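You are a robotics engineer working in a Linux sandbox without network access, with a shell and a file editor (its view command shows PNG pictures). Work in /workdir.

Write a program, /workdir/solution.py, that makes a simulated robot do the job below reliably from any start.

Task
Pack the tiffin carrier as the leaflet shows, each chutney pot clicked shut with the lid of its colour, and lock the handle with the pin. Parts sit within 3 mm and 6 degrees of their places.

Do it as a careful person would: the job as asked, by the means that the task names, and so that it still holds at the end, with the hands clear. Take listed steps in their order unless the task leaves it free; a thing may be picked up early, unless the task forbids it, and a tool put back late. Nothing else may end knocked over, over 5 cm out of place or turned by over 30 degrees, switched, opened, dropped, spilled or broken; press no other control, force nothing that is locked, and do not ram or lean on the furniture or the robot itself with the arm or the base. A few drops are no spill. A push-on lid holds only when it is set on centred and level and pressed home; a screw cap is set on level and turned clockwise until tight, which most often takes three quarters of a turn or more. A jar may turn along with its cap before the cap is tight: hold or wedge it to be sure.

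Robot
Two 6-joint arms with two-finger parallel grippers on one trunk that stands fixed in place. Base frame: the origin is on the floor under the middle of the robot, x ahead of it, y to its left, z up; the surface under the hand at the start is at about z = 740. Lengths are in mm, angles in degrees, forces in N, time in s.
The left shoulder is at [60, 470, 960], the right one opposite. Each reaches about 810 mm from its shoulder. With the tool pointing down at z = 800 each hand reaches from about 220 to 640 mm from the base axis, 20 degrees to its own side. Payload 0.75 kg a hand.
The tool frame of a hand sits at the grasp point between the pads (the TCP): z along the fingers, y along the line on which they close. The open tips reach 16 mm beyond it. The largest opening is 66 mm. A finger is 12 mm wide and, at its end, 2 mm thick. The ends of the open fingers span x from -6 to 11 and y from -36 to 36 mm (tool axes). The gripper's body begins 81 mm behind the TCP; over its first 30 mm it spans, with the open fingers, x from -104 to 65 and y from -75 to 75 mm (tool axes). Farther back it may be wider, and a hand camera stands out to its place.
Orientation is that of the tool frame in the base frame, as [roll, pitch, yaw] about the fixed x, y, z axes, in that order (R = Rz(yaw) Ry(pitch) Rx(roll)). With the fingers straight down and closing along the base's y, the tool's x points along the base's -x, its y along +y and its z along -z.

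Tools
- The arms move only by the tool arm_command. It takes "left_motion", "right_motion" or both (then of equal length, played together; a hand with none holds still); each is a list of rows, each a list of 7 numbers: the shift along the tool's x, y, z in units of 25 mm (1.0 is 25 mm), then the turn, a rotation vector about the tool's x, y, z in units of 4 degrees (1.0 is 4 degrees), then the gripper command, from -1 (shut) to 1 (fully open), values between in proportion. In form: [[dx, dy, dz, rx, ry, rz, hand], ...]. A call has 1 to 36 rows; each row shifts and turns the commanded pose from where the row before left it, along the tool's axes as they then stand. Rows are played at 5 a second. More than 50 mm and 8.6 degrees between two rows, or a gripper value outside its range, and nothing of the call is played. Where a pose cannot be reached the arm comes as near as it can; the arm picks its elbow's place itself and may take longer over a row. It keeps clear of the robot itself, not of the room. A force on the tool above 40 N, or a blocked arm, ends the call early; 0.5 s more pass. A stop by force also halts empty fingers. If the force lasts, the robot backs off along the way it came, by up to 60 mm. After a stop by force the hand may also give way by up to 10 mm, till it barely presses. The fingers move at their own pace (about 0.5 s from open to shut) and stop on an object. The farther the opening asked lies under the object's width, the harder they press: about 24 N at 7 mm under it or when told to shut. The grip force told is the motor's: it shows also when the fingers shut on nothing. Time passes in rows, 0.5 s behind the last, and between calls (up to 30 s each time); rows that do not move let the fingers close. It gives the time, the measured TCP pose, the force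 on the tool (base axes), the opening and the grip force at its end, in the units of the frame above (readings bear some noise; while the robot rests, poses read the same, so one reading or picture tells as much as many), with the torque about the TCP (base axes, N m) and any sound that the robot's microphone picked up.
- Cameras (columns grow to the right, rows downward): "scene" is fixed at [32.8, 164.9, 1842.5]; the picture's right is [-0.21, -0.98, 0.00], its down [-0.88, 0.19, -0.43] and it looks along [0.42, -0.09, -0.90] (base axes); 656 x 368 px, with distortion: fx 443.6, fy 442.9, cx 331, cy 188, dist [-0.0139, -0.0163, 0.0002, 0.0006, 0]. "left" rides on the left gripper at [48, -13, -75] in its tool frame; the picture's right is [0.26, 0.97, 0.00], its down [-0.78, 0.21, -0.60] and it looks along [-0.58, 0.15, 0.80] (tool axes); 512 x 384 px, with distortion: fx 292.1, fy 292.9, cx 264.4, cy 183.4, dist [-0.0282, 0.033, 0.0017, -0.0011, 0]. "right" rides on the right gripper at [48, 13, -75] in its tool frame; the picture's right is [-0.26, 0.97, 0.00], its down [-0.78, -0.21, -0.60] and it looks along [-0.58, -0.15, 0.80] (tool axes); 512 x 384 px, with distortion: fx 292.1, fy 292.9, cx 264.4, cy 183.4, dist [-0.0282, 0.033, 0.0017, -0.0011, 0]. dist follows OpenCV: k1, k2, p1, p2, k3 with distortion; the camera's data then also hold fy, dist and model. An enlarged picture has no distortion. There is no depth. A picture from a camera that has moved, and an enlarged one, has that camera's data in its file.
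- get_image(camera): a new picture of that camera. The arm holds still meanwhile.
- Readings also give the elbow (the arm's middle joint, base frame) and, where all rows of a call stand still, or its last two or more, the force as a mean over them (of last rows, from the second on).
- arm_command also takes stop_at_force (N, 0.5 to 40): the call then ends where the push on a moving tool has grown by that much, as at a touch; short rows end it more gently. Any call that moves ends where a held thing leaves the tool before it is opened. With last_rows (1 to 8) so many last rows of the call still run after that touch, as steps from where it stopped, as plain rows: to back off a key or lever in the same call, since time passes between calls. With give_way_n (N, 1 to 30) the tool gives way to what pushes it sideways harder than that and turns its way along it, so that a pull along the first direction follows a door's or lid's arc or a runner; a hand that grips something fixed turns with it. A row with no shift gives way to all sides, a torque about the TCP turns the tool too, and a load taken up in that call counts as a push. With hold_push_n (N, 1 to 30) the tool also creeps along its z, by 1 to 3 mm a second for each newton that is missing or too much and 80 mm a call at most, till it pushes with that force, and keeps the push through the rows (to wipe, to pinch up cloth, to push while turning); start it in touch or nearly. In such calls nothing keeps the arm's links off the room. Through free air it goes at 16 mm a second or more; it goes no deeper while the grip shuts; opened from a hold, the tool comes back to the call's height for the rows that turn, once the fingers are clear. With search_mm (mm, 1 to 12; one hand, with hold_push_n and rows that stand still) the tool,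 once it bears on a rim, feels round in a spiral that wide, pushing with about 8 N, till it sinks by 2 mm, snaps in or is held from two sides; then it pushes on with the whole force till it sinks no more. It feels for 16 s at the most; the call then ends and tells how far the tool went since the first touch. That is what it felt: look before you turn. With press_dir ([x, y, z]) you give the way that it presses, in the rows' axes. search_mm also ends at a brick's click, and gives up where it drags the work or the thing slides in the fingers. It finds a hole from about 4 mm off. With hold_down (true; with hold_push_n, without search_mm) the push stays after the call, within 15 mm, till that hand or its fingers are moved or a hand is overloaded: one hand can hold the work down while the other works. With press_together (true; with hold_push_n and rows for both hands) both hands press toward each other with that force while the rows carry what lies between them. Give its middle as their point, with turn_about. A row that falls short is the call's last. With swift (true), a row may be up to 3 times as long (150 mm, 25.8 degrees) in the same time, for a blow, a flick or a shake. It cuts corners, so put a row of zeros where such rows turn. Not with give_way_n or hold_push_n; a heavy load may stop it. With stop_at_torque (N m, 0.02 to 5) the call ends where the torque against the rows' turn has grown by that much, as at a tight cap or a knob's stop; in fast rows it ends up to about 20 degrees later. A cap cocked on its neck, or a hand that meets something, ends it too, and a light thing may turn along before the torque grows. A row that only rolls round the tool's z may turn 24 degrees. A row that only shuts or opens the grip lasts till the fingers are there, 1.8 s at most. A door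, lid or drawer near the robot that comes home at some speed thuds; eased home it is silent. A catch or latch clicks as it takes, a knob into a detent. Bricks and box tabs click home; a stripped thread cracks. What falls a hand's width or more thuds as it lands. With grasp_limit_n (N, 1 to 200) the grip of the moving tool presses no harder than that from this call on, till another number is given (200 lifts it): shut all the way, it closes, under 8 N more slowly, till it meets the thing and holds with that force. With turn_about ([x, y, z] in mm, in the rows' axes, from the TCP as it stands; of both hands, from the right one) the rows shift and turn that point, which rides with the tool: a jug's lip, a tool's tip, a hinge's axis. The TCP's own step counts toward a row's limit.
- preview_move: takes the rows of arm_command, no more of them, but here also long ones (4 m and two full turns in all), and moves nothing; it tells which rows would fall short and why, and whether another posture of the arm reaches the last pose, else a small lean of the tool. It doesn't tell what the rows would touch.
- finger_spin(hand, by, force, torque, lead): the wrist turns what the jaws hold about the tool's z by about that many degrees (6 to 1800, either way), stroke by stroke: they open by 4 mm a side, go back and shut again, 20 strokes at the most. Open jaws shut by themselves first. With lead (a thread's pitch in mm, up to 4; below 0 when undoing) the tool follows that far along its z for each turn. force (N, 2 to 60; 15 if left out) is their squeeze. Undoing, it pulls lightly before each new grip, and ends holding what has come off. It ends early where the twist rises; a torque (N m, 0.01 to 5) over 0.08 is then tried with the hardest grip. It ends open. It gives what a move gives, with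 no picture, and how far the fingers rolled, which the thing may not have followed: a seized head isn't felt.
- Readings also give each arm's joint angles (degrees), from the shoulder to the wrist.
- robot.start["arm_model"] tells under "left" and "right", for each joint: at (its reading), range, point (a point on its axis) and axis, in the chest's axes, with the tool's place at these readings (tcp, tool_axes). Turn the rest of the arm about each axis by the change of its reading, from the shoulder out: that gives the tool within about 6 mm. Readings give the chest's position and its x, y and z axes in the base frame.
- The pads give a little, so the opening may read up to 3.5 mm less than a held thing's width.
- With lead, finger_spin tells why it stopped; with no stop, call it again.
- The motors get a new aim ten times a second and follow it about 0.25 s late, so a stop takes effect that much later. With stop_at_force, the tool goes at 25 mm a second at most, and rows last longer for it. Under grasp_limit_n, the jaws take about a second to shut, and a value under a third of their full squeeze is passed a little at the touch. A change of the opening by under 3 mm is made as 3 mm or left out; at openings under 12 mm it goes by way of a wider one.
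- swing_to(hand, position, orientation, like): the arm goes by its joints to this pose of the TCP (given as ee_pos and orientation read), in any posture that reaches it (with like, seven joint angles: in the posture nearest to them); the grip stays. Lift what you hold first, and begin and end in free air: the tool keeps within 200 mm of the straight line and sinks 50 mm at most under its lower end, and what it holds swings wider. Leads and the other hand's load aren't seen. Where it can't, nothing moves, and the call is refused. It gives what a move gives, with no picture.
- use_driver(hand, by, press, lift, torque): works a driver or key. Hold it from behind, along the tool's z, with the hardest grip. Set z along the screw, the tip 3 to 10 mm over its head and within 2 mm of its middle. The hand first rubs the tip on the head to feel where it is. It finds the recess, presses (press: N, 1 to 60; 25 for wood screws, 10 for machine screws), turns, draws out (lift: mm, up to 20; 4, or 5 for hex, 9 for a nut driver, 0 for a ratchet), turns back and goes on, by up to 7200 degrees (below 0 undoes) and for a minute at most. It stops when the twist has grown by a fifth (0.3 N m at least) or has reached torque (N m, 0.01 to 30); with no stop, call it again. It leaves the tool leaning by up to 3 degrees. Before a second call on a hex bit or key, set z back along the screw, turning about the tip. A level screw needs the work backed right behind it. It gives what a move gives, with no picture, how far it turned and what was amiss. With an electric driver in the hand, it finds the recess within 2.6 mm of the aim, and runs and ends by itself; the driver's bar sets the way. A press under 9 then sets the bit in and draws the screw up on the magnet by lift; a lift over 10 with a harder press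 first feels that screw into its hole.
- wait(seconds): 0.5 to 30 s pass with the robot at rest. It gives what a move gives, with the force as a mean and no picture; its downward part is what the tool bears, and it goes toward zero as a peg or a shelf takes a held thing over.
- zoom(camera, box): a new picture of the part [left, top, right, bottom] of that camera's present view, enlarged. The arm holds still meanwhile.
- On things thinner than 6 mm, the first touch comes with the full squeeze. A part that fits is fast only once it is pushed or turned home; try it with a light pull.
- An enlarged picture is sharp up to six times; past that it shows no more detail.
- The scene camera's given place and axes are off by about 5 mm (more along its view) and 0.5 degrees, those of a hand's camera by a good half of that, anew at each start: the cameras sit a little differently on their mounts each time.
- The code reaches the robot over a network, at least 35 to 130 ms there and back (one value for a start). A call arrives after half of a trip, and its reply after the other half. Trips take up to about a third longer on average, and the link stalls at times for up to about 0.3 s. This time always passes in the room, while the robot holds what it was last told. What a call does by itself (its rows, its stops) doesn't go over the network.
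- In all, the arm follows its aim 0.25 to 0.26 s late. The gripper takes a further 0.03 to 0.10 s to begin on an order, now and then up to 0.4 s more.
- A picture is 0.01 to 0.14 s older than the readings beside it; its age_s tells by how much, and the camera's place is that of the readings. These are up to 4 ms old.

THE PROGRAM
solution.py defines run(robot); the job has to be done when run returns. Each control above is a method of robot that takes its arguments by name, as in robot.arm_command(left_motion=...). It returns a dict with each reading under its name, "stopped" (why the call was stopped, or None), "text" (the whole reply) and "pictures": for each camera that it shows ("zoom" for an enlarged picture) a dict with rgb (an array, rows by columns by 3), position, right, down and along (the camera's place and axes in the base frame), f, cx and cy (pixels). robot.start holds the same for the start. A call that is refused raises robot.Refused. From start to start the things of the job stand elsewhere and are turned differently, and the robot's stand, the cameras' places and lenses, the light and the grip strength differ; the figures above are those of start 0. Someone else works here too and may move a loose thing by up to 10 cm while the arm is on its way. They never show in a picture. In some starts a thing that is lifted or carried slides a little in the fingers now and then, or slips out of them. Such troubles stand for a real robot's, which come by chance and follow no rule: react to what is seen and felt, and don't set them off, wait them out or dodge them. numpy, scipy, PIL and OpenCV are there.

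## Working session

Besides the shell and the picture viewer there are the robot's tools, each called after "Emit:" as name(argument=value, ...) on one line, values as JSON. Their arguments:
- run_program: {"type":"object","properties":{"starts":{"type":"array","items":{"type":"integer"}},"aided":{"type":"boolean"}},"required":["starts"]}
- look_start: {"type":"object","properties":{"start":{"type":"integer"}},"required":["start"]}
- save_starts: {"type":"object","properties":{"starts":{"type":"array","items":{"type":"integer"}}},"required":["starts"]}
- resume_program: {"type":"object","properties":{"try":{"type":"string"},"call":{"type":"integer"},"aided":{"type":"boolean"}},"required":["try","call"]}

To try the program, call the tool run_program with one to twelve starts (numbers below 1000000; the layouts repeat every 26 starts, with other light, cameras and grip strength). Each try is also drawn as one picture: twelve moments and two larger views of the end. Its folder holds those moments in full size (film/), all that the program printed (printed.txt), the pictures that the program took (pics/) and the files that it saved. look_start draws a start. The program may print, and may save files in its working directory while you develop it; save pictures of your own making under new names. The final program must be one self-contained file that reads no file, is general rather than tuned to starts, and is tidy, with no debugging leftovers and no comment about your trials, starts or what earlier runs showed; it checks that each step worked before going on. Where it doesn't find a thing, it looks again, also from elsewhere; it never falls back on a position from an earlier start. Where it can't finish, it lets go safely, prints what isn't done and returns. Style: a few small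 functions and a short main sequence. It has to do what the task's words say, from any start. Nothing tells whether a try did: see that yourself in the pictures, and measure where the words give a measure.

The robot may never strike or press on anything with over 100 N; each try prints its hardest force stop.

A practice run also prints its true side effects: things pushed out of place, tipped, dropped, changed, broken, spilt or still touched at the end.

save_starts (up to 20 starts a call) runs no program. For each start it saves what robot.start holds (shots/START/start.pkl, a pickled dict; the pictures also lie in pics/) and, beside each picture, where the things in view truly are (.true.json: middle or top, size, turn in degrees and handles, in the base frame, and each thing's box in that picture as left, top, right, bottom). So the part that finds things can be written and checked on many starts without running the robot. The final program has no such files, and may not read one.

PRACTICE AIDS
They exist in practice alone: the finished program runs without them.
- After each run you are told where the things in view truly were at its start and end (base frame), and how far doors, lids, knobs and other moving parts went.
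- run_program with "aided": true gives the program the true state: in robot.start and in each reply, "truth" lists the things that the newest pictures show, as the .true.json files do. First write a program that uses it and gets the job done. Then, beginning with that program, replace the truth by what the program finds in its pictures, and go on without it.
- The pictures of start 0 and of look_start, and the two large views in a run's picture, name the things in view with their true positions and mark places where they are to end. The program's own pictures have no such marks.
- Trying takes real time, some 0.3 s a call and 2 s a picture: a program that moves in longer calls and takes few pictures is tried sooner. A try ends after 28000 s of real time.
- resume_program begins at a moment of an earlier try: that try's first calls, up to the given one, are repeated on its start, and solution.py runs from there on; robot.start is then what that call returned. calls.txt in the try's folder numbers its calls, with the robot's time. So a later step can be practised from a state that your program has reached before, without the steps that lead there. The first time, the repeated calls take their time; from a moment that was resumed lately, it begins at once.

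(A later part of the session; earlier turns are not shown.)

```bash
cd /workdir && cat src/g_plan.py src/h_look.py
```

```text
# ---------------------------------------------------------------- planning grips and ways

class Solid:
    """A convex body, held as planes that bound it."""

    def __init__(self, corners):
        self.corners, self.middle, self.half = corners, (corners.min(0) + corners.max(0)) / 2, np.ptp(corners, axis=0) / 2
        self.normals = np.vstack([np.unique(ConvexHull(corners).equations[:, :3].round(3), axis=0), ball(1, 70)])
        self.offsets = (corners @ self.normals.T).max(0)

    def gap(self, points, radii, enough):
        """The least gap to these spheres (their middles as three rows), or enough if it is more."""
        off = abs(points - self.middle[:, None]) - self.half[:, None]
        near = np.maximum(np.maximum(off[0], off[1]), off[2]) < enough + radii
        return ((self.normals @ points[:, near] - self.offsets[:, None]).max(0) - radii[near]).min(initial=enough)


FINGER = Solid(np.vstack([box(xs, ys, [z]) for z, xs, ys in [
    (16, (-4, 8), (0, 2)), (-29.5, (-22, 23), (2.5, 21)), (-47, (-27.5, 27.5), (3.5, 26)), (-74, (-19, 19), (4, 26))]]))
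BODY = [Solid(corners) for corners in (
    box([-20, 20], [-75, 75], [-98, -74]), box([-31, 31], [-50, 50], [-99, -95]), box([-38, 16], [-17, 17], [-131, -98]),
    np.vstack([box([x], [-21, 21], [z]) for x, z in [(-104, -96), (-114, -118), (-73, -136), (-38, -134), (-38, -115)]]),
    np.vstack([disc(27, -131, 12), can(42, -240, -185, 12)]))]
CAMERA = {side: Solid(np.vstack([ball(13, 30) + [53, -13 * side, -82], [[20, -5 * side, -98]]])) for side in (1, -1)}
DOWN = turn(Y * 180)


def room(arm, T, opening, obstacles, enough=12.0, load=None):
    """The least gap between the hand at T, with its load, and the obstacles or the table.

    The fingers may come closer than the rest, so their gaps count for more.
    """
    points, radii = T[:3, :3].T @ (obstacles[:, :3] - T[:3, 3]).T, obstacles[:, 3]
    folded = np.array([points[0], abs(points[1]) - opening / 2, points[2]])
    tips = carry(T, box([-4, 8], [-opening / 2 - 2, opening / 2 + 2], [16]))[:, 2].min() - TABLE
    gap = min(enough, 3 * tips, 2 + 1.5 * FINGER.gap(folded, radii, (enough - 2) / 1.5))
    for solid in BODY + [CAMERA[arm.side]] + ([load] if load else []):
        if gap > -3:
            gap = solid.gap(points, radii, min(gap, (solid.corners @ T[2, :3]).min() + T[2, 3] - TABLE))
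    return gap


def around(obstacles, point, radius):
    """Those obstacles that a hand working at this point may meet."""
    offsets = obstacles[:, :3] - point
    return obstacles[np.hypot(offsets[:, 0], offsets[:, 1]) < np.minimum(radius, 90 + 3 * (offsets[:, 2] + 10))]


class Grip:
    """A way to hold a part: the tool's pose in the part's frame, the width between the pads, the squeeze,
    the height from which the part is let go, and a cost for being awkward."""

    def __init__(self, contact, pad, lean, width, force, tilt=0.0, drop=0.0, cost=0.0):
        self.pose = contact @ turn(X * tilt) @ turn(Y * -lean) @ DOWN @ shift([-2, 0, -pad])
        self.width, self.force, self.drop = width, force, drop
        self.cost = cost + 0.1 * ((lean + 5) / 25) ** 2 + 0.05 * (tilt / 25) ** 2 + 0.03 * drop


@functools.cache
def grips_of(shape, loose=False):
    """The ways to hold a part; loose ones are for moving it from one place on the table to another."""
    leans = range(-30, 46, 5)
    if shape in TINS:
        return [Grip(turn(Z * side) @ shift([0, RIM - 1, RIM_HEIGHT - 19]) @ turn(Z * flip), 16, lean, 2, 200,
                     cost=abs(lean) / 100 + abs(side) / 300)
                for side in (-16, 0, 16) for flip in (0, 180) for lean in range(-30, 31, 5)]
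    if shape is ROLL and loose:
        return [Grip(shift(X * along), 12, lean, 25, 3, tilt, 1, abs(along) / 150)
                for along in (-20, -10, 0, 10, 20) for lean in leans[::2] for tilt in range(-24, 25, 8)]
    if shape is LADDOO and loose:
        return [Grip(np.eye(4), 12, lean, 33, 3, tilt, 1) for lean in leans for tilt in (-20, 0, 20)]
    if shape is ROLL:
        return [Grip(shift(X * along), 13.5, lean, 25, 3, tilt, 5 + abs(tilt) / 4 + more, abs(along) / 150)
                for along in range(-20, 21, 8) for lean in range(-24, 41, 8) for tilt in range(-42, 43, 6) for more in (0, 3, 6, 9)]
    if shape is LADDOO:
        return [Grip(np.eye(4), 14.5, lean, 33, 3, tilt, drop) for lean in leans for tilt in (-8, 0, 8) for drop in (1, 4, 7)]
    if shape in POTS.values():
        return [Grip(shift(Z * z), 16, lean, 32, 10, drop=1, cost=abs(z - 16) / 60) for lean in leans for z in (16, 20)]
    if shape in CAPS.values():
        return [Grip(shift(Z * (3 + abs(lean) / 15)), 16, lean, 35, 10) for lean in leans]
    if shape is LID:
        return [Grip(shift(Z * (11.5 + abs(lean) / 15)), 16, lean, 30, 200) for lean in leans]
    if shape is HANDLE:
        return [Grip(shift(Z * 44), 10, lean, 18, 200) for lean in leans]
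    return [Grip(shift(X * -91), 10, lean, 18, 200, cost=abs(lean - 40) / 40) for lean in range(-15, 56, 5)]


def alike(shape, pose):
    """The poses in which the part looks the same as in this one."""
    if shape is PIN:
        return [frame(pose[:3, 3], Z, pose[:3, 0]) @ turn(X * roll) for roll in sorted(range(-80, 81, 5), key=abs)]
    return [pose @ turn(Z * yaw) for yaw in range(0, 360, shape.period or 10)]


def inside(world, pose):
    return np.linalg.norm((pose - world.carrier.pose)[:2, 3]) < 70


def ways_out(world, shape, pose):
    """Lists of shifts that lead a part from this pose out into free air."""
    if not inside(world, pose):
        return [[Z * z for z in (0, 15, 40)]]
    if shape is PIN:
        return [[-pose[:3, 0] * x for x in (0, 25, 80, 170)]]
    top = world.carrier.pose[2, 3] + POST_TOP + 12 + shape.rest * (shape.size < 45) - pose[2, 3]
    if shape.size > 45:
        return [[Z * z for z in (0, 15, (top + 15) / 2, top)]]
    across = world.carrier.pose[:3, 1] * -np.sign(world.carrier.pose[0, 1])
    return [[Z * z for z in (0, 15, 45)] + [Z * (45 + k * max(top - 45, 30)) + across * k * out for k in (0.3, 0.6, 1)]
            for out in (0, 60)]


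def way_in(world, pose, grip, way_out):
    """The shifts by which the open hand comes to a part: along its fingers, or as the part leaves the carrier."""
    return way_out if inside(world, pose) else [-(pose @ grip.pose)[:3, 2] * z for z in (0, 20, 40, 60)]


def rate(world, arm, thing, grip, pose, obstacles, picking, worst=2.5):
    """The least risk of using this grip at one of the poses that are like this one, that pose, and the way out."""
    best = worst, None, None
    for P in alike(thing.shape, pose):
        T = shift(Z * (0 if picking else grip.drop)) @ P @ grip.pose
        q = arm.joints(T, 4.0)
        if q is None:
            continue
        base = 0.03 * (q[5] / 150) ** 2 + 0.03 * (q[3] / 60) ** 2 + 0.15 * np.exp((30 - q[2]) / 10)
        gap, checks = grip.width + (9 if picking and not inside(world, P) else 4), []
        if picking and not inside(world, P):
            own = np.vstack([obstacles, carry_beads(P, thing.shape.body - [0, 0, 0, 4])])
            checks = list(zip(way_in(world, P, grip, None), [gap, gap, gap, WIDEST], [own] * 4))
        for way in ways_out(world, thing.shape, P):
            risk = base
            for offset, opening, near in checks + [(offset, gap, obstacles) for offset in way]:
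                there = arm.joints(shift(offset) @ T, 2.0)
                blocked = there is None or abs(there - q).max() > 60
                risk = np.inf if blocked else max(risk, base + np.exp(-room(arm, shift(offset) @ T, opening, near) / 3))
                if risk >= best[0]:
                    break
            else:
                best = risk, P, way
    return best


class Plan:
    """The least risky of these grips for taking a thing at one pose and setting it down at another."""

    def __init__(self, world, arm, thing, source, target, grips=None, worst=4.0):
        near_source, near_target = (around(world.obstacles(but=thing), P[:3, 3], 250) for P in (source, target))
        self.arm, self.risk, self.grip = arm, worst, None
        for grip in sorted(grips or grips_of(thing.shape), key=lambda grip: grip.cost):
            if grip.cost > self.risk - 0.05 or all(arm.joints(P @ grip.pose, 4.0) is None for P in alike(thing.shape, source)):
                continue
            risk, end, _ = rate(world, arm, thing, grip, target, near_target, False, min(2.5, self.risk - grip.cost))
            if end is not None:
                more, start, way = rate(world, arm, thing, grip, source, near_source, True, min(2.5, self.risk - grip.cost - risk))
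                if start is not None:
                    self.risk, self.grip, self.source, self.way, self.target = grip.cost + risk + more, grip, start, way, target


def good_grips(world, arm, thing, target):
    """Grips of all slants that serve well for setting a thing down at this pose, and the risk of the best."""
    near, least, rated = around(world.obstacles(but=thing), target[:3, 3], 250), 2.5, {}
    for grip in sorted(grips_of(thing.shape), key=lambda grip: grip.cost):
        slant = tuple(np.round(4 * grip.pose[:2, 2]))
        worst = min(least + 0.6, rated.get(slant, [3.0])[0]) - grip.cost
        risk, end, _ = rate(world, arm, thing, grip, target, near, False, worst) if worst > 0.03 else (0, None, None)
        if end is not None:
            rated[slant], least = (risk + grip.cost, grip), min(least, risk + grip.cost)
    return [grip for risk, grip in rated.values() if risk < least + 0.6], least


def free_spots(world, thing, arm, count):
    """Poses for a thing on bare table, clear of other things, that lie well for this arm and the packing one."""
    others = world.obstacles(but=thing)
    tree = cKDTree(others[:, :2])
    gaps = tree.query(world.ground[:, :2])[0]
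    far = np.max([np.linalg.norm((world.ground - one.shoulder)[:, :2], axis=1) for one in (arm, world.packer)], axis=0)
    merit, spots = np.minimum(gaps, 55) - 0.25 * np.maximum(far, 480) - 1e3 * (gaps < 28), []
    for _ in range(count):
        point = world.ground[merit.argmax()]
        merit[np.linalg.norm(world.ground - point, axis=1) < 25] = -np.inf
        for yaw in range(0, max(thing.shape.period, 1), 15):
            pose = upright(point + Z * thing.shape.rest, yaw)
            body = carry_beads(pose, thing.shape.body)
            if (tree.query(body[:, :2])[0] - body[:, 3]).min() > 10:
                spots.append(pose)
    return spots


def plan_for(world, thing, target):
    """The next move that brings a thing toward its target: straight there, or to a spot where it can be taken better."""
    packer, loose = world.packer, grips_of(thing.shape, loose=True)
    grips, least = good_grips(world, packer, thing, target)
    best = Plan(world, packer, thing, thing.pose, target)
    if thing.shape is PIN:
        best = min(best, Plan(world, world.helper, thing, thing.pose, target), key=lambda plan: plan.risk)
    if best.grip and (best.risk < least + 0.5 or thing.shape.size > 45):
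        return best
    bound = best.risk - 0.4
    for arm in world.arms if grips else ():
        if not Plan(world, arm, thing, thing.pose, thing.pose, loose).grip:
            continue
        spots = free_spots(world, thing, arm, 8)
        onward = [Plan(world, packer, thing, pose, target, grips).risk for pose in spots]
        if min(onward, default=0) > bound and arm is not packer:
            onward = [2.0 + Plan(world, packer, thing, pose, pose, loose[::3]).risk / 4 for pose in spots]
        for risk, pose in sorted(zip(onward, spots), key=lambda pair: pair[0])[:12]:
            plan = Plan(world, arm, thing, thing.pose, pose, loose, min(4.0, 2 * (bound - risk)))
            if plan.grip:
                best, bound = plan, risk + plan.risk / 2 - 0.05
    if best.grip is None:
        raise Trouble(f"no grip reaches the {thing.name}")
    return best


def vantage(world, arm, point, distance, slant=Z):
    """Joint readings, near the present ones, from which the open hand sees this point from about that side."""
    ray, now, options = arm.lens()[:3, :3] @ unit([0, -0.22, 1]), arm.tool(arm.wish), []
    for yaw, *lean in itertools.product(range(-180, 180, 30), range(-60, 61, 15), range(-60, 61, 15)):
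        R = turn([*lean, 0]) @ turn(Z * (yaw + yaw_of(now))) @ turn(X * 180)
        T = shift(point - carry(R, arm.lens()[:3, 3] + distance * ray)) @ R
        q = arm.joints(T, 3.0)
        if q is not None:
            options.append((100 * np.linalg.norm(carry(R, ray) + unit(slant)) + 0.1 * np.linalg.norm(q - arm.wish), q))
    obstacles = world.obstacles()
    for _, q in sorted(options, key=lambda pair: pair[0])[:60]:
        if room(arm, arm.tool(q), WIDEST, obstacles, 24.0) > 22:
            return q
    if distance > 400:
        raise Trouble(f"the {arm.name} hand finds no place to look from")
    return vantage(world, arm, point, distance + 30, slant)


def raised(arm, q, z):
    """The joint readings with the tool lifted to this height, and drawn in as far as that needs."""
    T = arm.tool(q)
    inward = unit((arm.shoulder - T[:3, 3]) * [1, 1, 0])
    lifted = (arm.joints(shift(Z * max(z - T[2, 3], 0) + inward * d) @ T) for d in range(0, 240, 20))
    return next((p for p in lifted if p is not None and abs(p - q).max() < 90), q)


def levelled(arm, q):
    """Joint readings near q at which the load is upright."""
    T = arm.tool(q)
    lean = np.degrees(np.cross((T @ arm.hold)[:3, 2], Z))
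    p = arm.joints(shift(T[:3, 3]) @ turn(lean) @ shift(-T[:3, 3]) @ T)
    return q if p is None or abs(p - q).max() > 30 else p


def route(world, arm, goal):
    """Takes the hand to these joint readings by the lowest way that has room."""
    obstacles, best = world.obstacles(but=arm.load), (-np.inf, None)
    load = Solid(carry(arm.hold, arm.load.shape.hull)) if arm.load else None
    gap = lambda T: room(arm, T, arm.opening, around(obstacles, T[:3, 3] - Z * 70, 300), 30.0, load)
    ends = [(T[:3, 3], gap(T)) for T in (arm.tool(arm.wish), arm.tool(goal))]
    for z in (0, 840, 890, 940, 990, 1040, 1090):
        stops = [arm.wish, raised(arm, arm.wish, z), raised(arm, goal, z), goal]
        path = [q for a, b in zip(stops, stops[1:]) for q in np.linspace(a, b, int(abs(a - b).max() / 2.5) + 2)[1:]]
        if arm.load and arm.load.shape in POTS.values():
            path = [levelled(arm, q) for q in path[:-1]] + [goal]
        poses = [arm.tool(q) for q in path]
        spare = min(gap(T) - min(28, *(g + 0.15 * np.linalg.norm(T[:3, 3] - p) for p, g in ends)) for T in poses)
        best = max(best, (spare, path), key=lambda pair: pair[0])
        if spare > -3:
            break
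    arm.travel(*best[1])


# ---------------------------------------------------------------- looking

def tour(world, arm):
    """Pictures of the table from all round, taken by this arm."""
    views = []
    for q in SURVEY:
        arm.travel(arm.mirrored(q))
        views.append(arm.look())
    arm.travel(arm.mirrored(PARK))
    return views


def survey(world):
    """Calibrates the arms, finds the kit and maps the rest."""
    for arm in world.arms:
        arm.resync()
    world.helper.travel(world.helper.mirrored(PARK))
    views = tour(world, world.packer) + tour(world, world.helper)
    pairs = match_features(views)
    calibrate(world.arms, views, lambda _: epipolar_misses(views, pairs), [24, 16, 12, 8, 6, 4, 3, 2, 1.5, 1, .7, .5, .5])
    identify(world, views)
    refine(world, views, pairs)
    identify(world, views)
    if world.carrier.pose is None:
        raise Trouble("the carrier is not in sight")
    map_clutter(world, views)


def park(world, arm):
    if abs(arm.wish - arm.mirrored(PARK)).max() > 1:
        route(world, arm, arm.mirrored(PARK))


def look_at(world, arm, point, distance, slant=Z):
    """A view of this point, taken with the empty hand."""
    route(world, arm, vantage(world, arm, point, distance, slant))
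    arm.set_jaws(WIDEST)
    return arm.look()


def past_load(view):
    """The view with what the hand holds marked as hiding the rest."""
    arm, past = view.arm, copy.copy(view)
    past.clear = view.clear.copy()
    past.cover(carry(arm.tool(view.q) @ arm.hold, arm.load.shape.corners if arm.load.shape.size < 45 else arm.load.shape.hull), 2.0)
    return past


def seen_near(view, shape, pose, others):
    """The pose of a part that was last at this pose, if the view shows it there or not far off."""
    sigma = np.minimum(shape.freedom, [6, 6, 1.5 if shape.size < 45 else 3, 0, 2, 5])
    T, share = fit([view], shape, pose, sigma, reach=6.0)
    if convincing(shape, share):
        return T
    for T, share in find([view], shape, pose[:2, 3] - 120, pose[:2, 3] + 120, 5, pose[2, 3]):
        if convincing(shape, share - 0.1) and all(np.linalg.norm((T - other)[:2, 3]) > 22 for other in others):
            return min(alike(shape, T), key=lambda P: np.linalg.norm(twist(inv(pose) @ P)))


def far_apart(A, B, mm, degrees):
    return np.linalg.norm((A - B)[:3, 3]) > mm or np.linalg.norm(twist(inv(A) @ B)) > degrees


def sight(world, view, thing):
    """Corrects where a thing lies by this view; raises Trouble if it is not about where it was."""
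    others = [other.pose for other in world.things if other is not thing and other.pose is not None and not other.packed]
    before, thing.pose = thing.pose, seen_near(view, thing.shape, thing.pose, others)
    if thing.pose is None or far_apart(before, thing.pose, 9, 10):
        raise Trouble(f"the {thing.name} is not where it was")


def stack_shape(world):
    """The carrier as it now looks from above: the uprights, and the base or what tops the stack."""
    tops = [thing for thing in world.things if thing.packed and thing.shape in (*TINS, LID)]
    if not tops:
        return CARRIER
    top = max(tops, key=lambda thing: thing.pose[2, 3])
    return Shape("stack", top.shape.posed(inv(world.carrier.pose) @ top.pose) + POSTS.pieces, period=180, freedom=TURNING)


def sight_carrier(world, view):
    """Corrects where the carrier stands by this view; raises Trouble if it is not about where it was."""
    before = world.carrier.pose
    now = seen_near(view, stack_shape(world), before, [])
    if now is None:
        raise Trouble("the carrier is not in sight")
    world.move_carrier(now)
    if far_apart(before, now, 8, 5):
        raise Trouble("the carrier is not where it was")


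def sight_load(arm, view):
    """Corrects how the load sits in the fingers by this view; raises Trouble if it is gone."""
    tool, thing, shape = arm.tool(view.q), arm.load, arm.load.shape
    if shape in (ROLL, LADDOO):
        squash = np.diag([1, np.clip(arm.opening / arm.grip.width, 0.7, 1), 1, 1])
        shape = Shape(shape.name, shape.posed(inv(arm.hold) @ squash @ arm.hold), slack=shape.slack)
    T, share = fit([view], shape, tool @ arm.hold, [2, 1, 2, 3, 6, 2], tool @ shift([2, 0, 14]), reach=6.0)
    if not convincing(shape, share):
        raise Trouble(f"the {thing.name} is not in the hand")
    thing.pose, arm.hold = T, inv(tool) @ T
```

```bash
cd /workdir && cat src/i_hand.py src/j_job.py dev/harness.py dev/e1.py dev/h.py dev/v.py dev/m.py dev/mk.sh
```

```text
# ---------------------------------------------------------------- taking and setting down

def take(world, plan, thing):
    """Takes the thing as planned, looking at it twice on the way, and lifts it."""
    arm, grip, thing.pose = plan.arm, plan.grip, plan.source
    offsets = way_in(world, thing.pose, grip, plan.way)
    tool = lambda offset: shift(offset) @ thing.pose @ grip.pose
    route(world, arm, arm.joints(tool(offsets[-1])))
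    arm.jaws = WIDEST
    arm.resync()
    arm.settle(tool(offsets[-1]), 3.0)
    sight(world, arm.look(), thing)
    arm.jaws = grip.width + (4 if inside(world, thing.pose) else 9)
    arm.line(*map(tool, offsets[-2:1:-1]))
    arm.settle(tool(offsets[1]), 1.0)
    sight(world, arm.look(), thing)
    arm.line(tool(offsets[0]), mm=5.0)
    if np.linalg.norm(arm.miss()) > 6:
        raise Trouble(f"something is in the way at the {thing.name}")
    arm.set_jaws(0, grip.force)
    arm.load, arm.grip, arm.hold = thing, grip, inv(arm.tool()) @ thing.pose
    arm.line(*map(tool, plan.way[1:]), mm=8.0, dither=0)
    sight_load(arm, arm.look())


def align(world, arm, target):
    """Looks at the load, and at the carrier and the part that is to bear the load."""
    view = arm.look()
    sight_load(arm, view)
    if target.base:
        sight_carrier(world, past_load(view))
    if target.base and target.base is not world.carrier:
        pose, share = fit([past_load(view)], target.base.shape, target.base.pose, [1, 1, 0.7, 0, 0, 0], reach=2.5)
        target.base.pose = pose if convincing(target.base.shape, share) else target.base.pose


def lower(arm, T, brink, play, along):
    """Lowers the load from its brink to the tool pose T; where it bears too early, it tries beside that."""
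    across = np.cross(Z, along)
    for aside in (0 * along, 1.5 * along, -1.5 * along, 1.5 * across, -1.5 * across, 3 * along, -3 * along):
        arm.settle(shift(aside + Z * brink) @ T)
        for height in [brink - 15, 12, -3] if brink > 30 else [brink - 15, -3] if brink > 15 else [-3]:
            arm.line(shift(aside + Z * height) @ T, mm=6.0)
            if (arm.tool() - T)[2, 3] > max(height, 0) + play:
                break
        else:
            return True
        brink = brink if height > 0 else min(brink, (arm.tool() - T)[2, 3] + 8)
    return False


def release(arm, offsets):
    """Lets go of the load and draws the hand back by these shifts."""
    arm.set_jaws(max(arm.grip.width + 4, 12))
    arm.load.pose, arm.load = shift(-Z * arm.grip.drop) @ arm.tool() @ arm.hold, None
    here = arm.tool()
    arm.wish = arm.q.copy()
    arm.line(shift(offsets[1]) @ here, mm=4.0, dither=0)
    arm.line(*(shift(offset) @ here for offset in offsets[2:]), mm=12.0, dither=0)


def bring(world, arm, target):
    """Takes the load to the start of its way into the target; gives that way and the tool's pose along it."""
    thing, grip = arm.load, copy.copy(arm.grip)
    grip.pose = inv(arm.hold)
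    near = around(world.obstacles(but=thing), target.pose()[:3, 3], 350)
    _, pose, way = rate(world, arm, thing, grip, target.pose(), near, False, 4.0)
    if pose is None:
        raise Trouble(f"the {thing.name} cannot be set down as it is held")
    variant = inv(target.pose()) @ pose
    tool = lambda offset: shift(offset + Z * grip.drop) @ target.pose() @ variant @ inv(arm.hold)
    route(world, arm, arm.joints(tool(way[-1])))
    arm.resync()
    arm.settle(tool(way[-1]), 3.0)
    align(world, arm, target)
    return way, tool


def put(world, arm, target):
    """Sets the load down at the target, lets go and draws back."""
    shape = arm.load.shape
    way, tool = bring(world, arm, target)
    tips = world.carrier.pose[2, 3] + POST_TOP - target.pose()[2, 3]
    brink = 11 if not target.base else tips - 32 if shape in TINS else tips + 6 if shape is HANDLE else 11
    if target.base:
        arm.line(*(tool(offset) for offset in way[::-1] if offset[2] > max(brink, 28) + 5), tool(Z * max(brink, 28)))
        arm.settle(tool(Z * max(brink, 28)), 1.5)
        align(world, arm, target)
    if arm.grip.drop or not target.base:
        arm.settle(tool(Z * 7), 0.8)
        arm.line(tool(Z * 0), mm=4.0)
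    elif not lower(arm, tool(Z * 0), brink, 9 if shape in CAPS.values() else 4.5, world.carrier.pose[:3, 0]) and shape is HANDLE:
        raise Trouble("the handle does not go over the uprights")
    release(arm, way)


def click_shut(world, arm, cap):
    """Presses a lid home on its pot with the closed fingers, as gently as will do."""
    top = cap.pose @ shift(Z * 9.8)
    probe = Thing(cap.shape)
    near = around(world.obstacles(but=cap), top[:3, 3], 250)
    best = 2.5, None, None, None
    for lean, tilt in itertools.product(range(-30, 46, 10), range(-30, 31, 10)):
        grip = Grip(np.eye(4), 16, lean, 0, 0, tilt)
        low = carry(grip.pose, box([-4, 8], [0], [16]))
        grip.pose = shift(-low[low[:, 2] < low[:, 2].min() + 0.1].mean(0)) @ grip.pose
        risk, pose, way = rate(world, arm, probe, grip, top, near, False, best[0] - grip.cost)
        best = (risk + grip.cost, pose @ grip.pose, way, grip) if pose is not None else best
    _, T, way, _ = best
    if T is None:
        raise Trouble(f"the fingers do not reach the {cap.name}")
    arm.set_jaws(0, 10)
    route(world, arm, arm.joints(shift(way[-1]) @ T))
    arm.line(*(shift(offset) @ T for offset in way[:0:-1]))
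    arm.settle(shift(Z * 13) @ T)
    arm.line(T, mm=4.0)
    clicked = any(arm.press(newtons) for newtons in (12, 22, 32))
    arm.line(*(shift(offset) @ T for offset in way[1:]), dither=0)
    return clicked


def insert_pin(world, arm, target):
    """Pushes the pin through both uprights."""
    way, tool = bring(world, arm, target)
    out = unit(way[-1])
    for depth in (158, 135, 80, 24):
        arm.settle(tool(out * depth)) if depth > 150 else arm.line(tool(out * depth), mm=4.0)
        align(world, arm, target)
    arm.line(tool(out * 0), mm=3.0)
    align(world, arm, target)
    back = -arm.tool()[:3, 2]
    release(arm, [back * d for d in (0, 20, 50)])


# ---------------------------------------------------------------- the job

class Target:
    """Where a part is to go: a pose in the frame of the thing that is to bear it, or on the table."""

    def __init__(self, base, place):
        self.base, self.place = base, place

    def pose(self):
        return self.base.pose @ self.place if self.base else self.place


def leaflet(world):
    """The leaflet's steps in their order: which kind of part goes where."""
    at = lambda x, y, z: Target(world.carrier, shift([x, y, SEAT + z]))
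    yield TINS[0], at(0, 0, 0)
    for y in (32, -32, 0):
        yield ROLL, at(0, y, TIN_FLOOR + ROLL.rest)
    yield TINS[1], at(0, 0, PITCH)
    for colour, x in (("green", 38), ("green", -38), ("red", 0)):
        yield POTS[colour], at(x, 0, PITCH + TIN_FLOOR)
    for colour in ("green", "red"):
        for pot in world.of(POTS[colour]):
            yield CAPS[colour], Target(pot, shift(Z * 20))
    yield TINS[2], at(0, 0, 2 * PITCH)
    for x, y in itertools.product((25, -25), repeat=2):
        yield LADDOO, at(x, y, 2 * PITCH + TIN_FLOOR + LADDOO.rest)
    yield LID, at(0, 0, 3 * PITCH)
    yield HANDLE, at(0, 0, 3 * PITCH + 19)
    yield PIN, Target(world.carrier, shift(Z * HOLE_HEIGHT))


def inspect(world, arm, thing, target):
    """Looks at a part that has been set down in the carrier; gives its pose in the frame of its place."""
    view = look_at(world, arm, carry(target.pose(), thing.shape.middle), 240)
    if thing.shape not in (*TINS, LID):
        sight_carrier(world, view)
    pose = min(alike(thing.shape, target.pose()), key=lambda P: np.linalg.norm(twist(inv(P) @ thing.pose)))
    thing.pose, share = fit([view], thing.shape, pose, [4, 4, 2, 3, 3, 3], reach=8.0)
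    return inv(pose) @ thing.pose, share


def move(world, thing, target):
    """Makes the next move of a thing toward its target, and tells whether that was the last."""
    plan = plan_for(world, thing, goal := target.pose())
    for arm in world.arms:
        if arm is not plan.arm:
            park(world, arm)
    take(world, plan, thing)
    if plan.target is not goal:
        put(world, plan.arm, Target(None, plan.target))
        plan.arm.set_jaws(WIDEST)
        sight(world, plan.arm.look(), thing)
        return None
    (insert_pin if thing.shape is PIN else put)(world, plan.arm, target)
    return plan.arm

# ================================================================ DEV
import pickle, time, os
np.set_printoptions(suppress=True, precision=1, linewidth=200)
LOG=dict(fits=[],moves=[],notes=[])
class Count:
    def __init__(s,r): s.r=r; s.n=0; s.start=r.start; s.Refused=r.Refused; s.last=r.start
    def __getattr__(s,k):
        f=getattr(s.r,k)
        def g(**kw):
            s.n+=1; out=f(**kw)
            if 'time_s' in out and 'left_ee_pos' in out: s.last=out
            for l in out['text'].split('\n'):
                if any(a in l.lower() for a in ('sound','click','thud','micro')): note('  SOUND',l[:150],[k for k in out if 'sound' in k])
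            return out
        return g
def note(*a):
    t=' '.join(f'{x:.2f}' if isinstance(x,float) else str(x) for x in a); LOG['notes'].append(f'[{ROBOT.n+BASE_CALL}] '+t)
def state(w):
    k=lambda t: None if t is None else w.things.index(t)
    return dict(cal=[a.calibration for a in w.arms],things=[(t.pose,t.packed) for t in w.things],clutter=w.clutter,ground=w.ground,
      arms=[dict(wish=a.wish,command=a.command,bias=a.bias,jaws=a.jaws,hold=a.hold,grip=getattr(getattr(a,'grip',None),'__dict__',None),load=k(a.load)) for a in w.arms])
def restore(w,s):
    for a,c,d in zip(w.arms,s['cal'],s['arms']):
        a.calibration=c; a.__dict__.update(d); a.load=None if d['load'] is None else w.things[d['load']]
        if d['grip']: a.grip=Grip.__new__(Grip); a.grip.__dict__.update(d['grip'])
    for t,(p,k) in zip(w.things,s['things']): t.pose,t.packed=p,k
    w.clutter,w.ground=s['clutter'],s['ground']
def checkpoint(w,tag):
    s=state(w); s['tag']=tag; s['call']=ROBOT.n+BASE_CALL; s['key']=key(ROBOT.last)
    pickle.dump(s,open(f'ck_{ROBOT.n+BASE_CALL:04d}.pkl','wb')); note('checkpoint',tag,'t',ROBOT.last.get('time_s'))
def key(r): return np.r_[r['left_ee_pos'],r['right_ee_pos'],r['time_s']] if 'left_ee_pos' in r else np.zeros(7)
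def resumed(w):
    global BASE_CALL
    if ROBOT.start['time_s']<1: return None
    import glob
    best=min(((np.abs(s['key']-key(ROBOT.start)).sum(),f) for f in sorted(glob.glob('/workdir/runs/*/ck_*.pkl'))[-400:] for s in [pickle.load(open(f,'rb'))]),key=lambda p:p[0])
    s=pickle.load(open(best[1],'rb')); restore(w,s); BASE_CALL=s['call']; print('resumed',s['tag'],round(best[0],1)); return s['tag']
BASE_CALL=0; WATCH=[False]
_fit=fit
def fit(views,shape,T,sigma=None,about=None,reach=8.0):
    out=_fit(views,shape,T,sigma,about,reach)
    if WATCH[0] and len(views)<=3 and sigma is not None:
        LOG['fits'].append(dict(n=ROBOT.n+BASE_CALL,views=[{k:v for k,v in w.__dict__.items() if k not in('arm','smooth','clear')}|dict(clear=w.clear>0.5,side=w.arm.side,tool=w.arm.tool(w.q)) for w in views],name=shape.name,pieces=shape.pieces,slack=shape.slack,T0=T,T=out[0],share=out[1],sigma=sigma,about=about))
        A=T if about is None else about; d=inv(A)@out[0]@inv(T)@A
        note(f'  fit#{len(LOG["fits"])-1}',shape.name,'hand' if about is not None else '',out[1],(out[0]-T)[:3,3] if about is None else d[:3,3],twist(d))
    return out
_follow=Arm.follow
def follow(self,path,dither=0.0,**o):
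    try: _follow(self,path,dither,**o)
    finally: LOG['moves'].append(dict(n=ROBOT.n+BASE_CALL,side=self.side,wish=self.wish,q=self.q,cmd=self.command,bias=self.bias,rows=len(path),dither=float(np.max(dither)),miss=self.miss(),load=self.load.name if self.load else None,force=self.reply[self.name+'_contact_force'],torque=self.reply[self.name+'_wrist_torque']))
Arm.follow=follow
_jaws=Arm.set_jaws
def set_jaws(self,opening,force=200.0):
    m=self.miss(); _jaws(self,opening,force); note('  jaws',float(opening),'->',float(self.opening),'F',float(self.reply[self.name+'_finger_force']),'miss',m,self.miss())
Arm.set_jaws=set_jaws
def truth_of(name):
    return [t for t in (ROBOT.last.get('truth') or []) if name.replace('-',' ').split()[0] in t['name']]
def dump():
    pickle.dump(LOG,open('log.pkl','wb')); open('notes.txt','w').write('\n'.join(LOG['notes'])+'\n')
def run(robot):
    global ROBOT
    ROBOT=Count(robot); w=World(ROBOT); t=time.time()
    try: experiment(w,resumed(w))
    except Exception as e:
        import traceback; print('EXC',traceback.format_exc()[-500:])
    finally: dump(); print(f'calls {ROBOT.n} real {time.time()-t:.0f} cpu {time.process_time():.0f}')
_plan_for=plan_for
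def plan_for(w,th,target):
    p=_plan_for(w,th,target); G=p.grip.pose
    note('PLAN',th.name,p.arm.name,p.risk,f'l{np.degrees(np.arcsin(-G[2,0])):.0f} t{np.degrees(np.arcsin(G[2,1])):.0f} d{p.grip.drop:.0f}',th.pose[:3,3],'->',p.target[:3,3]); return p
_press=Arm.press
def press(self,n):
    T=self.tool(); r=_press(self,n); note('  press',n,r,(self.tool()-T)[:3,3]); return r
Arm.press=press
_lower=lower
def lower(arm,T,brink,play,along):
    n=ROBOT.n; r=_lower(arm,T,brink,play,along); note('  lower',r,'calls',ROBOT.n-n,(arm.tool()-T)[:3,3]); return r
def experiment(w,tag):
    if not tag: survey(w); checkpoint(w,'survey')
    WATCH[0]=True; done=sum(t.packed for t in w.things)
    for k,(shape,tg) in enumerate(leaflet(w)):
        if k<done: continue
        th=min((x for x in w.of(shape) if not x.packed),key=lambda x:np.linalg.norm(x.pose[:3,3]-w.packer.shoulder))
        for _ in range(5):
            try:
                arm=move(w,th,tg)
                if not arm: continue
                if shape in CAPS.values(): th.pose=tg.pose(); note('CLICK',click_shut(w,arm,th))
                off,share=inspect(w,arm,th,tg)
                tr=[(t['name'][:8],t['centre'],t['yaw']) for t in (ROBOT.last.get('truth') or []) if np.hypot(*(np.array(t['centre'][:2])-w.carrier.pose[:2,3]))<70]
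                note('DONE',th.name,off[:3,3],twist(off),share,tr)
                th.pose=tg.pose(); th.packed=True; arm.resync(); checkpoint(w,th.name); break
            except Trouble as e:
                note('TROUBLE',e)
                if 'not where' not in str(e) or th.pose is None or w.packer.load or w.helper.load: return
        else: return
# development helpers
import sys,pickle,time,glob,os; sys.path.insert(0,'/workdir/dev')
for _f in sorted(glob.glob('/workdir/src/[a-y]_*.py')): exec(compile(open(_f).read(),_f,'exec'))
from sheet import sheet
np.set_printoptions(suppress=True,precision=2,linewidth=220)
def load(path):
    D=pickle.load(open(path,'rb'))
    class R: start=D['start']
    arms={h:Arm(R,h) for h in('left','right')}; views=[]; truth={}
    for e in D['views']:
        A=arms[e['arm']]; A.q=e['q']; A.opening=e['opening']; views.append(View(A,e['pic']))
        for t in e['truth'] or []: truth[(t['name'],tuple(t['centre']))]=t
    return arms,views,list(truth.values())
def ortho(v,T,w,h,s,grid=10,img=None):
    Xg,Yg=np.meshgrid(np.arange(-w*s,w*s)/s,-np.arange(-h*s,h*s)/s); uv=v.project(carry(T,np.dstack([Xg,Yg,0*Xg]))).astype(np.float32)
    im=cv2.remap(v.rgb if img is None else img,uv[...,0],uv[...,1],cv2.INTER_CUBIC)
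    return gridded(im,w,h,s,grid) if grid else im
def gridded(im,w,h,s,grid):
    im=np.ascontiguousarray(im.astype(np.uint8)); ov=im.copy()
    for k in range(-int(w//grid),int(w//grid)+1):
        x=int(round((k*grid+w)*s)); cv2.line(ov,(x,0),(x,im.shape[0]),(0,255,255) if k else (255,0,0)); cv2.putText(im,str(k*grid),(x+1,im.shape[0]-4),0,0.35,(255,255,0))
    for k in range(-int(h//grid),int(h//grid)+1):
        y=int(round((h-k*grid)*s)); cv2.line(ov,(0,y),(im.shape[1],y),(0,255,255) if k else (255,0,0)); cv2.putText(im,str(k*grid),(1,y-2),0,0.35,(255,255,0))
    return cv2.addWeighted(im,0.7,ov,0.3,0)
def loadc(st,run='012'):
    arms,V,truth=load(f'/workdir/runs/{run}_start{st}/survey.pkl'); c,P=pickle.load(open(f'/workdir/runs/{run}_start{st}/cal.pkl','rb'))
    for a,x in zip(arms.values(),c): a.calibration=x
    for v in V: v.place()
    return arms,V,truth,P

def draw(v,things,scale=1,crop=None):
    im=cv2.resize(v.rgb,None,fx=scale,fy=scale,interpolation=cv2.INTER_CUBIC) if scale!=1 else v.rgb.copy()
    for sh,T in things:
        m=edge_marks(v,sh,T,2.0); near=2*sh.slack+max(.25,.7*v.pixel(carry(T,sh.middle)))
        for a,r in zip(v.project(carry(T,m[:,:3])),m):
            cv2.circle(im,tuple(np.round(((a+.5)*scale-.5)*16).astype(int)),16,(0,255,255) if r[8] and abs(r[7])<near else (255,0,255),-1,cv2.LINE_AA,4)
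    return im

def loadw(st,run='012'):
    D=pickle.load(open(f'/workdir/runs/{run}_start{st}/survey.pkl','rb'))
    class R: start=D['start']
    w=World(R); restore(w,pickle.load(open(f'/workdir/runs/{run}_start{st}/world.pkl','rb'))); return w
def state(w): return dict(cal=[a.calibration for a in w.arms],things=[(t.pose,t.packed) for t in w.things],clutter=w.clutter,ground=w.ground)
def restore(w,s):
    for a,c in zip(w.arms,s['cal']): a.calibration=c
    for t,(p,k) in zip(w.things,s['things']): t.pose,t.packed=p,k
    w.clutter,w.ground=s['clutter'],s['ground']
def topmap(w,s=0.5):
    im=np.full((int(760*s),int(1440*s),3),255,np.uint8); px=lambda p:(int((800-p[1])*s),int((920-p[0])*s))
    for p in w.ground: cv2.circle(im,px(p),1,(240,220,190),-1)
    O=w.obstacles()
    for p in O[np.argsort(O[:,2])]:
        c=cv2.applyColorMap(np.uint8([[np.clip((p[2]+p[3]-740)*1.3,0,255)]]),cv2.COLORMAP_JET)[0,0][::-1].tolist()
        cv2.circle(im,px(p),max(1,int(p[3]*s)),c,-1)
    return im
# usage: v.py run_dir cols scale fit#...   draws logged fits
exec(open('/workdir/dev/h.py').read())
def mkview(d):
    v=View.__new__(View); v.__dict__.update(d); v.clear=d['clear'].astype(np.float32); v.smooth=cv2.GaussianBlur(v.rgb.astype(np.float32),(0,0),0.7); return v
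def mkshape(f): return Shape(f['name'],f['pieces'],slack=f['slack'])
def logs(run): return pickle.load(open(f'/workdir/runs/{run}/log.pkl','rb'))
if __name__=='__main__':
    L=logs(sys.argv[1]); ims=[]; sc=float(sys.argv[3])
    for k in sys.argv[4:]:
        f=L['fits'][int(k)]; ims.append(draw(mkview(f['views'][-1]),[(mkshape(f),f['T'])],sc))
    sheet(ims,'/workdir/tmp/a.png',int(sys.argv[2]),labels=sys.argv[4:])
exec(open('/workdir/dev/v.py').read().split("if __name__")[0])
L=logs(sys.argv[1]); a,b=map(int,sys.argv[2:4])
for m in L['moves']:
    if a<=m['n']<=b: print(m['n'],int(m['side']),m['rows'],round(m['dither'],1),m['wish'].round(0),'e',(m['q']-m['cmd']-sag(m['q'])),'b',m['bias'][1:3],'miss',m['miss'].round(1),np.array(m['force']).round(0))
#!/bin/bash
cd /workdir; cat src/[a-y]_*.py dev/harness.py "$@" > solution.py; python3 -m py_compile solution.py
```

```bash
cd /workdir && ls runs/016_start2 runs/016_start2/film start0/pics shots | head -80; cat runs/016_start2/notes.txt | cut -c1-170 | head -120
```

```text
runs/016_start2:
calls.txt
ck_0069.pkl
ck_0101.pkl
ck_0167.pkl
ck_0236.pkl
ck_0301.pkl
film
film.png
log.pkl
notes.txt
pics
printed.txt
solution.py

runs/016_start2/film:
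00_0s.png
01_27s.png
02_66s.png
03_95s.png
04_122s.png
05_215s.png
06_275s.png
07_383s.png
08_480s.png
09_603s.png
10_837s.png
11_902s.png

shots:
0
1
10
11
12
2
3
4
5
6
7
8
9

start0/pics:
000_left.json
000_left.png
000_right.json
000_right.png
000_scene.json
000_scene.png
[69] checkpoint survey t 127.30
[69] PLAN ribbed tin left 0.05 l0 t0 d0 [358.3 262.3 740.2] -> [485.9  77.5 746.2]
[73]   fit#0 ribbed tin  0.73 [-0.9 -0.8  2.4] [ 0.   0.  -1.5]
[76]   fit#1 ribbed tin  0.89 [0.2 1.1 1.6] [0.  0.  1.8]
[78]   jaws 0.00 -> 2.30 F 26.20 miss [0.1 0.4 1. ] [0.2 0.5 1. ]
[80]   fit#2 ribbed tin hand 1.00 [-0.6 -1.5  1.7] [-0.2  1.1 -1.1]
[85]   fit#3 ribbed tin hand 0.86 [-0.1 -0.2 -0.4] [ 0.2 -0.1 -0.1]
[85]   fit#4 carrier  1.00 [ 0.1 -0.2 -0. ] [ 0.   0.  -0.1]
[89]   fit#5 ribbed tin hand 0.86 [ 0.  -0.1 -0.3] [ 0.  -0.   0.1]
[89]   fit#6 carrier  0.94 [ 0.2 -0.  -0. ] [ 0.   0.  -0.2]
[94]   lower True calls 5 [ 0.4 -0.3  2. ]
[95]   jaws 12.00 -> 12.50 F 0.10 miss [-0.4  0.3 -5. ] [-0.5  0.6 -5.1]
[99]   jaws 66.00 -> 65.90 F 0.00 miss [-0.8  0.7 -2.2] [-0.7  0.7 -2.2]
[100]   fit#7 ribbed tin  0.59 [ 1.1 -0.6  2.3] [-1.4  0.9 -0.5]
[100] DONE ribbed tin [-0.5 -1.1  2.3] [-1.4  0.9 -0.5] 0.59 [('tiffin c', [488.0, 76.0, 827.0], -93.0), ('ribbed t', [488.0, 75.0, 770.0], -93.0)]
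[101] checkpoint ribbed tin t 242.60
[101] PLAN cheela roll right 0.12 l0 t8 d1 [ 273.5 -192.7  753.7] -> [410.   -8.  752.6]
[106]   fit#8 cheela roll  0.99 [ 0.8  0.9 -0.7] [0.  0.4 0.1]
[109]   fit#9 cheela roll  1.00 [0.2 0.2 0.2] [0.  0.6 0.1]
[111]   jaws 0.00 -> 22.20 F 8.00 miss [0.6 0.3 0.2] [0.7 0.1 0. ]
[113]   fit#10 cheela roll hand 0.96 [-0.4  0.3  0.5] [ 0.2 -1.1  0.4]
[117]   fit#11 cheela roll hand 0.97 [ 0.  -0.  -0.2] [0.1 0.3 0. ]
[121]   jaws 29.00 -> 28.90 F 0.10 miss [-0.5 -0.5 -1.6] [-0.3 -0.4 -1.7]
[124]   jaws 66.00 -> 65.50 F 0.00 miss [-0.6 -0.4  2.5] [-0.1 -0.4  2.4]
[125]   fit#12 cheela roll  0.95 [ 0.1  0.5 -0.6] [0.  1.1 0.2]
[125] PLAN cheela roll left 0.85 l8 t0 d14 [410.4  -7.1 753.7] -> [454.3  78.8 762.8]
[132]   fit#13 cheela roll  0.98 [ 0.9 -0.5 -0.1] [ 0.   0.8 -0.2]
[140]   fit#14 cheela roll  0.97 [ 0.1  0.2 -0.4] [-0.   0.7  0.2]
[142]   jaws 0.00 -> 20.70 F 0.90 miss [-1.7  1.1 -4.7] [-1.8  1.2 -4.7]
[144]   fit#15 cheela roll hand 0.94 [-0.4  0.4 -0.5] [-0.4  1.6 -0.3]
[149]   fit#16 cheela roll hand 0.96 [-0.1  0.2 -0.3] [-0.2  0.7 -0.2]
[149]   fit#17 stack  0.92 [ 0.8 -0.5  1.5] [ 0.   0.  -0.3]
[153]   fit#18 cheela roll hand 0.94 [-0.4  0.1  0.1] [-0.3  0.9 -0.2]
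[153]   fit#19 stack  0.50 [-0.1  0.1 -0.2] [ 0.   0.  -1.7]
[161]   jaws 29.00 -> 29.20 F 0.10 miss [-0.5  2.1 -3.9] [-1.   1.6 -4.7]
[165]   jaws 66.00 -> 65.90 F 0.10 miss [-0.4  2.1 -3.4] [-0.2  2.  -2. ]
[166]   fit#20 stack  0.83 [-0.5 -0.2  0.7] [0.  0.  1.8]
[166]   fit#21 cheela roll  0.98 [ 0.5 -0.6 -0.9] [-0.2  0.1 -2.2]
[166] DONE cheela roll [ 0.6  0.5 -0.9] [-0.2  0.1 -2.2] 0.98 [('tiffin c', [488.0, 76.0, 827.0], -93.0), ('ribbed t', [488.0, 76.0, 770.0], -93.0), ('cheela r', [456.0, 
[167] checkpoint cheela roll t 444.00
[167] PLAN cheela roll right 0.09 l0 t8 d1 [ 400.  -269.1  762.2] -> [410.   -8.  752.6]
[172]   fit#22 cheela roll  1.00 [ 0.2  0.6 -0.7] [0.  0.3 0.1]
[177]   fit#23 cheela roll  1.00 [ 0.1  0.3 -0.3] [-0.   0.6  0. ]
[179]   jaws 0.00 -> 23.00 F 2.00 miss [ 0.2 -0.9  0.1] [ 0.1 -1.   0. ]
[181]   fit#24 cheela roll hand 0.98 [-0.5 -0.1  0.7] [-0.  -0.5  0.1]
[185]   fit#25 cheela roll hand 0.98 [-0.1 -0.1  0.3] [-0.  -0.4 -0. ]
[190]   jaws 29.00 -> 28.90 F 0.00 miss [-0.3  0.4  1.7] [-0.3 -0.3  1.7]
[193]   jaws 66.00 -> 65.90 F 0.10 miss [1.6 0.5 5.9] [1.7 0.7 4.8]
[194]   fit#26 cheela roll  0.97 [-0.6 -1.1  1.3] [-0.   0.4 -0. ]
[194] PLAN cheela roll left 0.92 l-8 t0 d14 [409.7  -8.8 752.1] -> [518.4  75.  764.8]
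[200]   fit#27 cheela roll  0.94 [-0.5 -0.1  0.7] [ 0.  -0.3 -0.2]
[208]   fit#28 cheela roll  1.00 [-0.  -0.4  0.4] [ 0.  -0.3 -0.1]
[210]   jaws 0.00 -> 23.80 F 1.60 miss [ 0.3 -0.2 -3. ] [ 0.2 -0.1 -3. ]
[212]   fit#29 cheela roll hand 0.99 [-0.3  0.7  1.1] [-0.4 -1.2  0.1]
[219]   fit#30 cheela roll hand 0.96 [0.1 0.1 0.2] [-0.  -0.5 -0.2]
[219]   fit#31 stack  0.69 [-1.   0.2  3.8] [ 0.   0.  -0.1]
[224]   fit#32 cheela roll hand 1.00 [ 0.4 -0.1 -0.1] [-0.1 -0.5  0.2]
[224]   fit#33 stack  0.58 [ 3.2  0.3 -2.4] [0. 0. 0.]
[230]   jaws 29.00 -> 28.90 F 0.10 miss [-0.5  0.6  0.3] [-0.6  0.5  0.3]
[234]   jaws 66.00 -> 65.90 F 0.00 miss [ 0.9 -0.1  6.1] [ 2.2 -1.   6.6]
[235]   fit#34 stack  0.57 [-0.6 -0.8 -0.2] [0.  0.  0.1]
[235]   fit#35 cheela roll  1.00 [ 0.7  0.3 -1.5] [-0.1  0.4 -0. ]
[235] DONE cheela roll [ 0.3 -0.7 -1.5] [-0.1  0.4 -0. ] 1.00 [('tiffin c', [488.0, 76.0, 827.0], -93.0), ('ribbed t', [489.0, 75.0, 770.0], -93.0), ('cheela r', [457.0, 
[236] checkpoint cheela roll t 658.50
[236] PLAN cheela roll right 0.20 l-20 t0 d1 [ 426.3 -360.4  758.9] -> [410.   -8.  752.6]
[241]   fit#36 cheela roll  0.99 [ 0.2  0.5 -0.1] [0.  0.2 0. ]
[246]   fit#37 cheela roll  0.98 [-0.1  0.1 -0.1] [-0.   1.  -0.1]
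[248]   jaws 0.00 -> 23.00 F 4.60 miss [-0.6 -1.  -0.2] [-0.1 -0.1 -0.6]
[250]   fit#38 cheela roll hand 0.97 [ 0.3 -0.4  0.8] [-0.3  1.3  0.3]
[255]   fit#39 cheela roll hand 1.00 [-0.4 -0.1  1. ] [-0.2  0.4  0.2]
[259]   jaws 29.00 -> 28.50 F 0.10 miss [ 0.4 -0.1 -0.8] [ 0.8 -0.1 -1. ]
[262]   jaws 66.00 -> 65.90 F 0.00 miss [-0.3  1.   4.5] [0.9 0.7 4. ]
[263]   fit#40 cheela roll  1.00 [-1.2 -0.3 -0.3] [0.  1.3 0.4]
[263] PLAN cheela roll left 0.60 l0 t18 d12 [407.9  -8.3 753.3] -> [488.   76.3 766. ]
[269]   fit#41 cheela roll  0.96 [ 2.1 -0.8 -1.2] [-0.   0.1  0.7]
[277]   fit#42 cheela roll  0.97 [ 0.  -0.  -0.4] [-0.  -0.  -0.3]
[279]   jaws 0.00 -> 21.80 F 2.00 miss [ 0.3 -2.1  0.8] [ 0.6 -1.6  1.4]
[281]   fit#43 cheela roll hand 0.96 [0.6 0.4 0.3] [-0.2 -1.5  0. ]
[285]   fit#44 cheela roll hand 0.87 [0.2 0.1 0.1] [-0.1 -0.6 -0. ]
[285]   fit#45 stack  0.60 [-2.5  3.1  1.5] [ 0.   0.  -1.8]
[289]   fit#46 cheela roll hand 0.84 [-0.7 -0.   0.1] [-0.2  0.7 -0.1]
[289]   fit#47 stack  0.44 [-0.7 -2.1 -0.1] [0.  0.  1.8]
[295]   jaws 29.00 -> 29.60 F 0.10 miss [ 0.1 -0.3  0.9] [-0.1 -0.1  0.7]
[299]   jaws 66.00 -> 65.90 F 0.00 miss [-1.1 -0.1 -0.6] [-0.9 -0.2  1.6]
[300]   fit#48 stack  0.56 [ 1.9 -0.4 -1.6] [ 0.   0.  -0.1]
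[300]   fit#49 cheela roll  0.98 [ 2.1  2.  -1.5] [ 0.4  0.8 -0.2]
[300] DONE cheela roll [-2.1  2.  -1.5] [ 0.4  0.8 -0.2] 0.98 [('tiffin c', [488.0, 76.0, 827.0], -93.0), ('ribbed t', [489.0, 75.0, 770.0], -93.0), ('cheela r', [456.0, 
[301] checkpoint cheela roll t 853.20
[301] PLAN three-well tin left 0.06 l0 t0 d0 [373.  463.8 739.8] -> [486.8  76.9 789.2]
[305]   fit#50 three-well tin  0.87 [-0.8 -0.   3.4] [ 0.  0. -1.]
[310]   fit#51 three-well tin  0.84 [0.7 0.6 0.1] [0.  0.  0.8]
[312]   jaws 0.00 -> 2.30 F 25.80 miss [-1.1 -0.8 -0.6] [-1.2 -0.9 -0.6]
[314]   fit#52 three-well tin hand 0.87 [-0.   0.3  1.3] [ 0.5 -1.   0.3]
[319]   fit#53 three-well tin hand 0.83 [-0.7  0.4  0.7] [-0.3 -0.  -0.7]
[319]   fit#54 stack  0.23 [-2.4 -3.6  0.2] [0.  0.  0.2]
[319] TROUBLE the carrier is not in sight
```

View /workdir/start0/pics/000_scene.png

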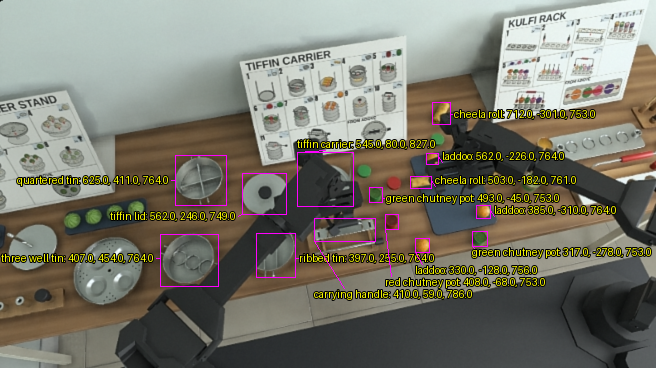

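```bash
cd /workdir && export OMP_NUM_THREADS=1 && cat dev/sheet.py && python3 dev/v.py 016_start2 3 1.2 0 1 3 7 17 19 20 50 54
```

```text
import sys, pickle, numpy as np, cv2
def sheet(ims, out, cols=3, labels=None, scale=1.0):
    H=max(i.shape[0] for i in ims); W=max(i.shape[1] for i in ims)
    rows=(len(ims)+cols-1)//cols
    m=np.zeros((rows*H,cols*W,3),np.uint8)
    for k,i in enumerate(ims):
        i=i.copy()
        if i.ndim==2: i=np.dstack([i]*3)
        if labels: cv2.putText(i,str(labels[k]),(4,16),0,0.55,(255,0,255),2)
        m[k//cols*H:k//cols*H+i.shape[0],k%cols*W:k%cols*W+i.shape[1]]=i
    if scale!=1: m=cv2.resize(m,None,fx=scale,fy=scale,interpolation=cv2.INTER_AREA if scale<1 else cv2.INTER_CUBIC)
    cv2.imwrite(out,m[:,:,::-1])
if __name__=="__main__":
    L=pickle.load(open(sys.argv[1],'rb')); idx=[int(a) for a in sys.argv[4:]]
    sheet([L[i]['pic']['rgb'] for i in idx],sys.argv[2],int(sys.argv[3]),[f"{i} {L[i]['tag']}" for i in idx])
```

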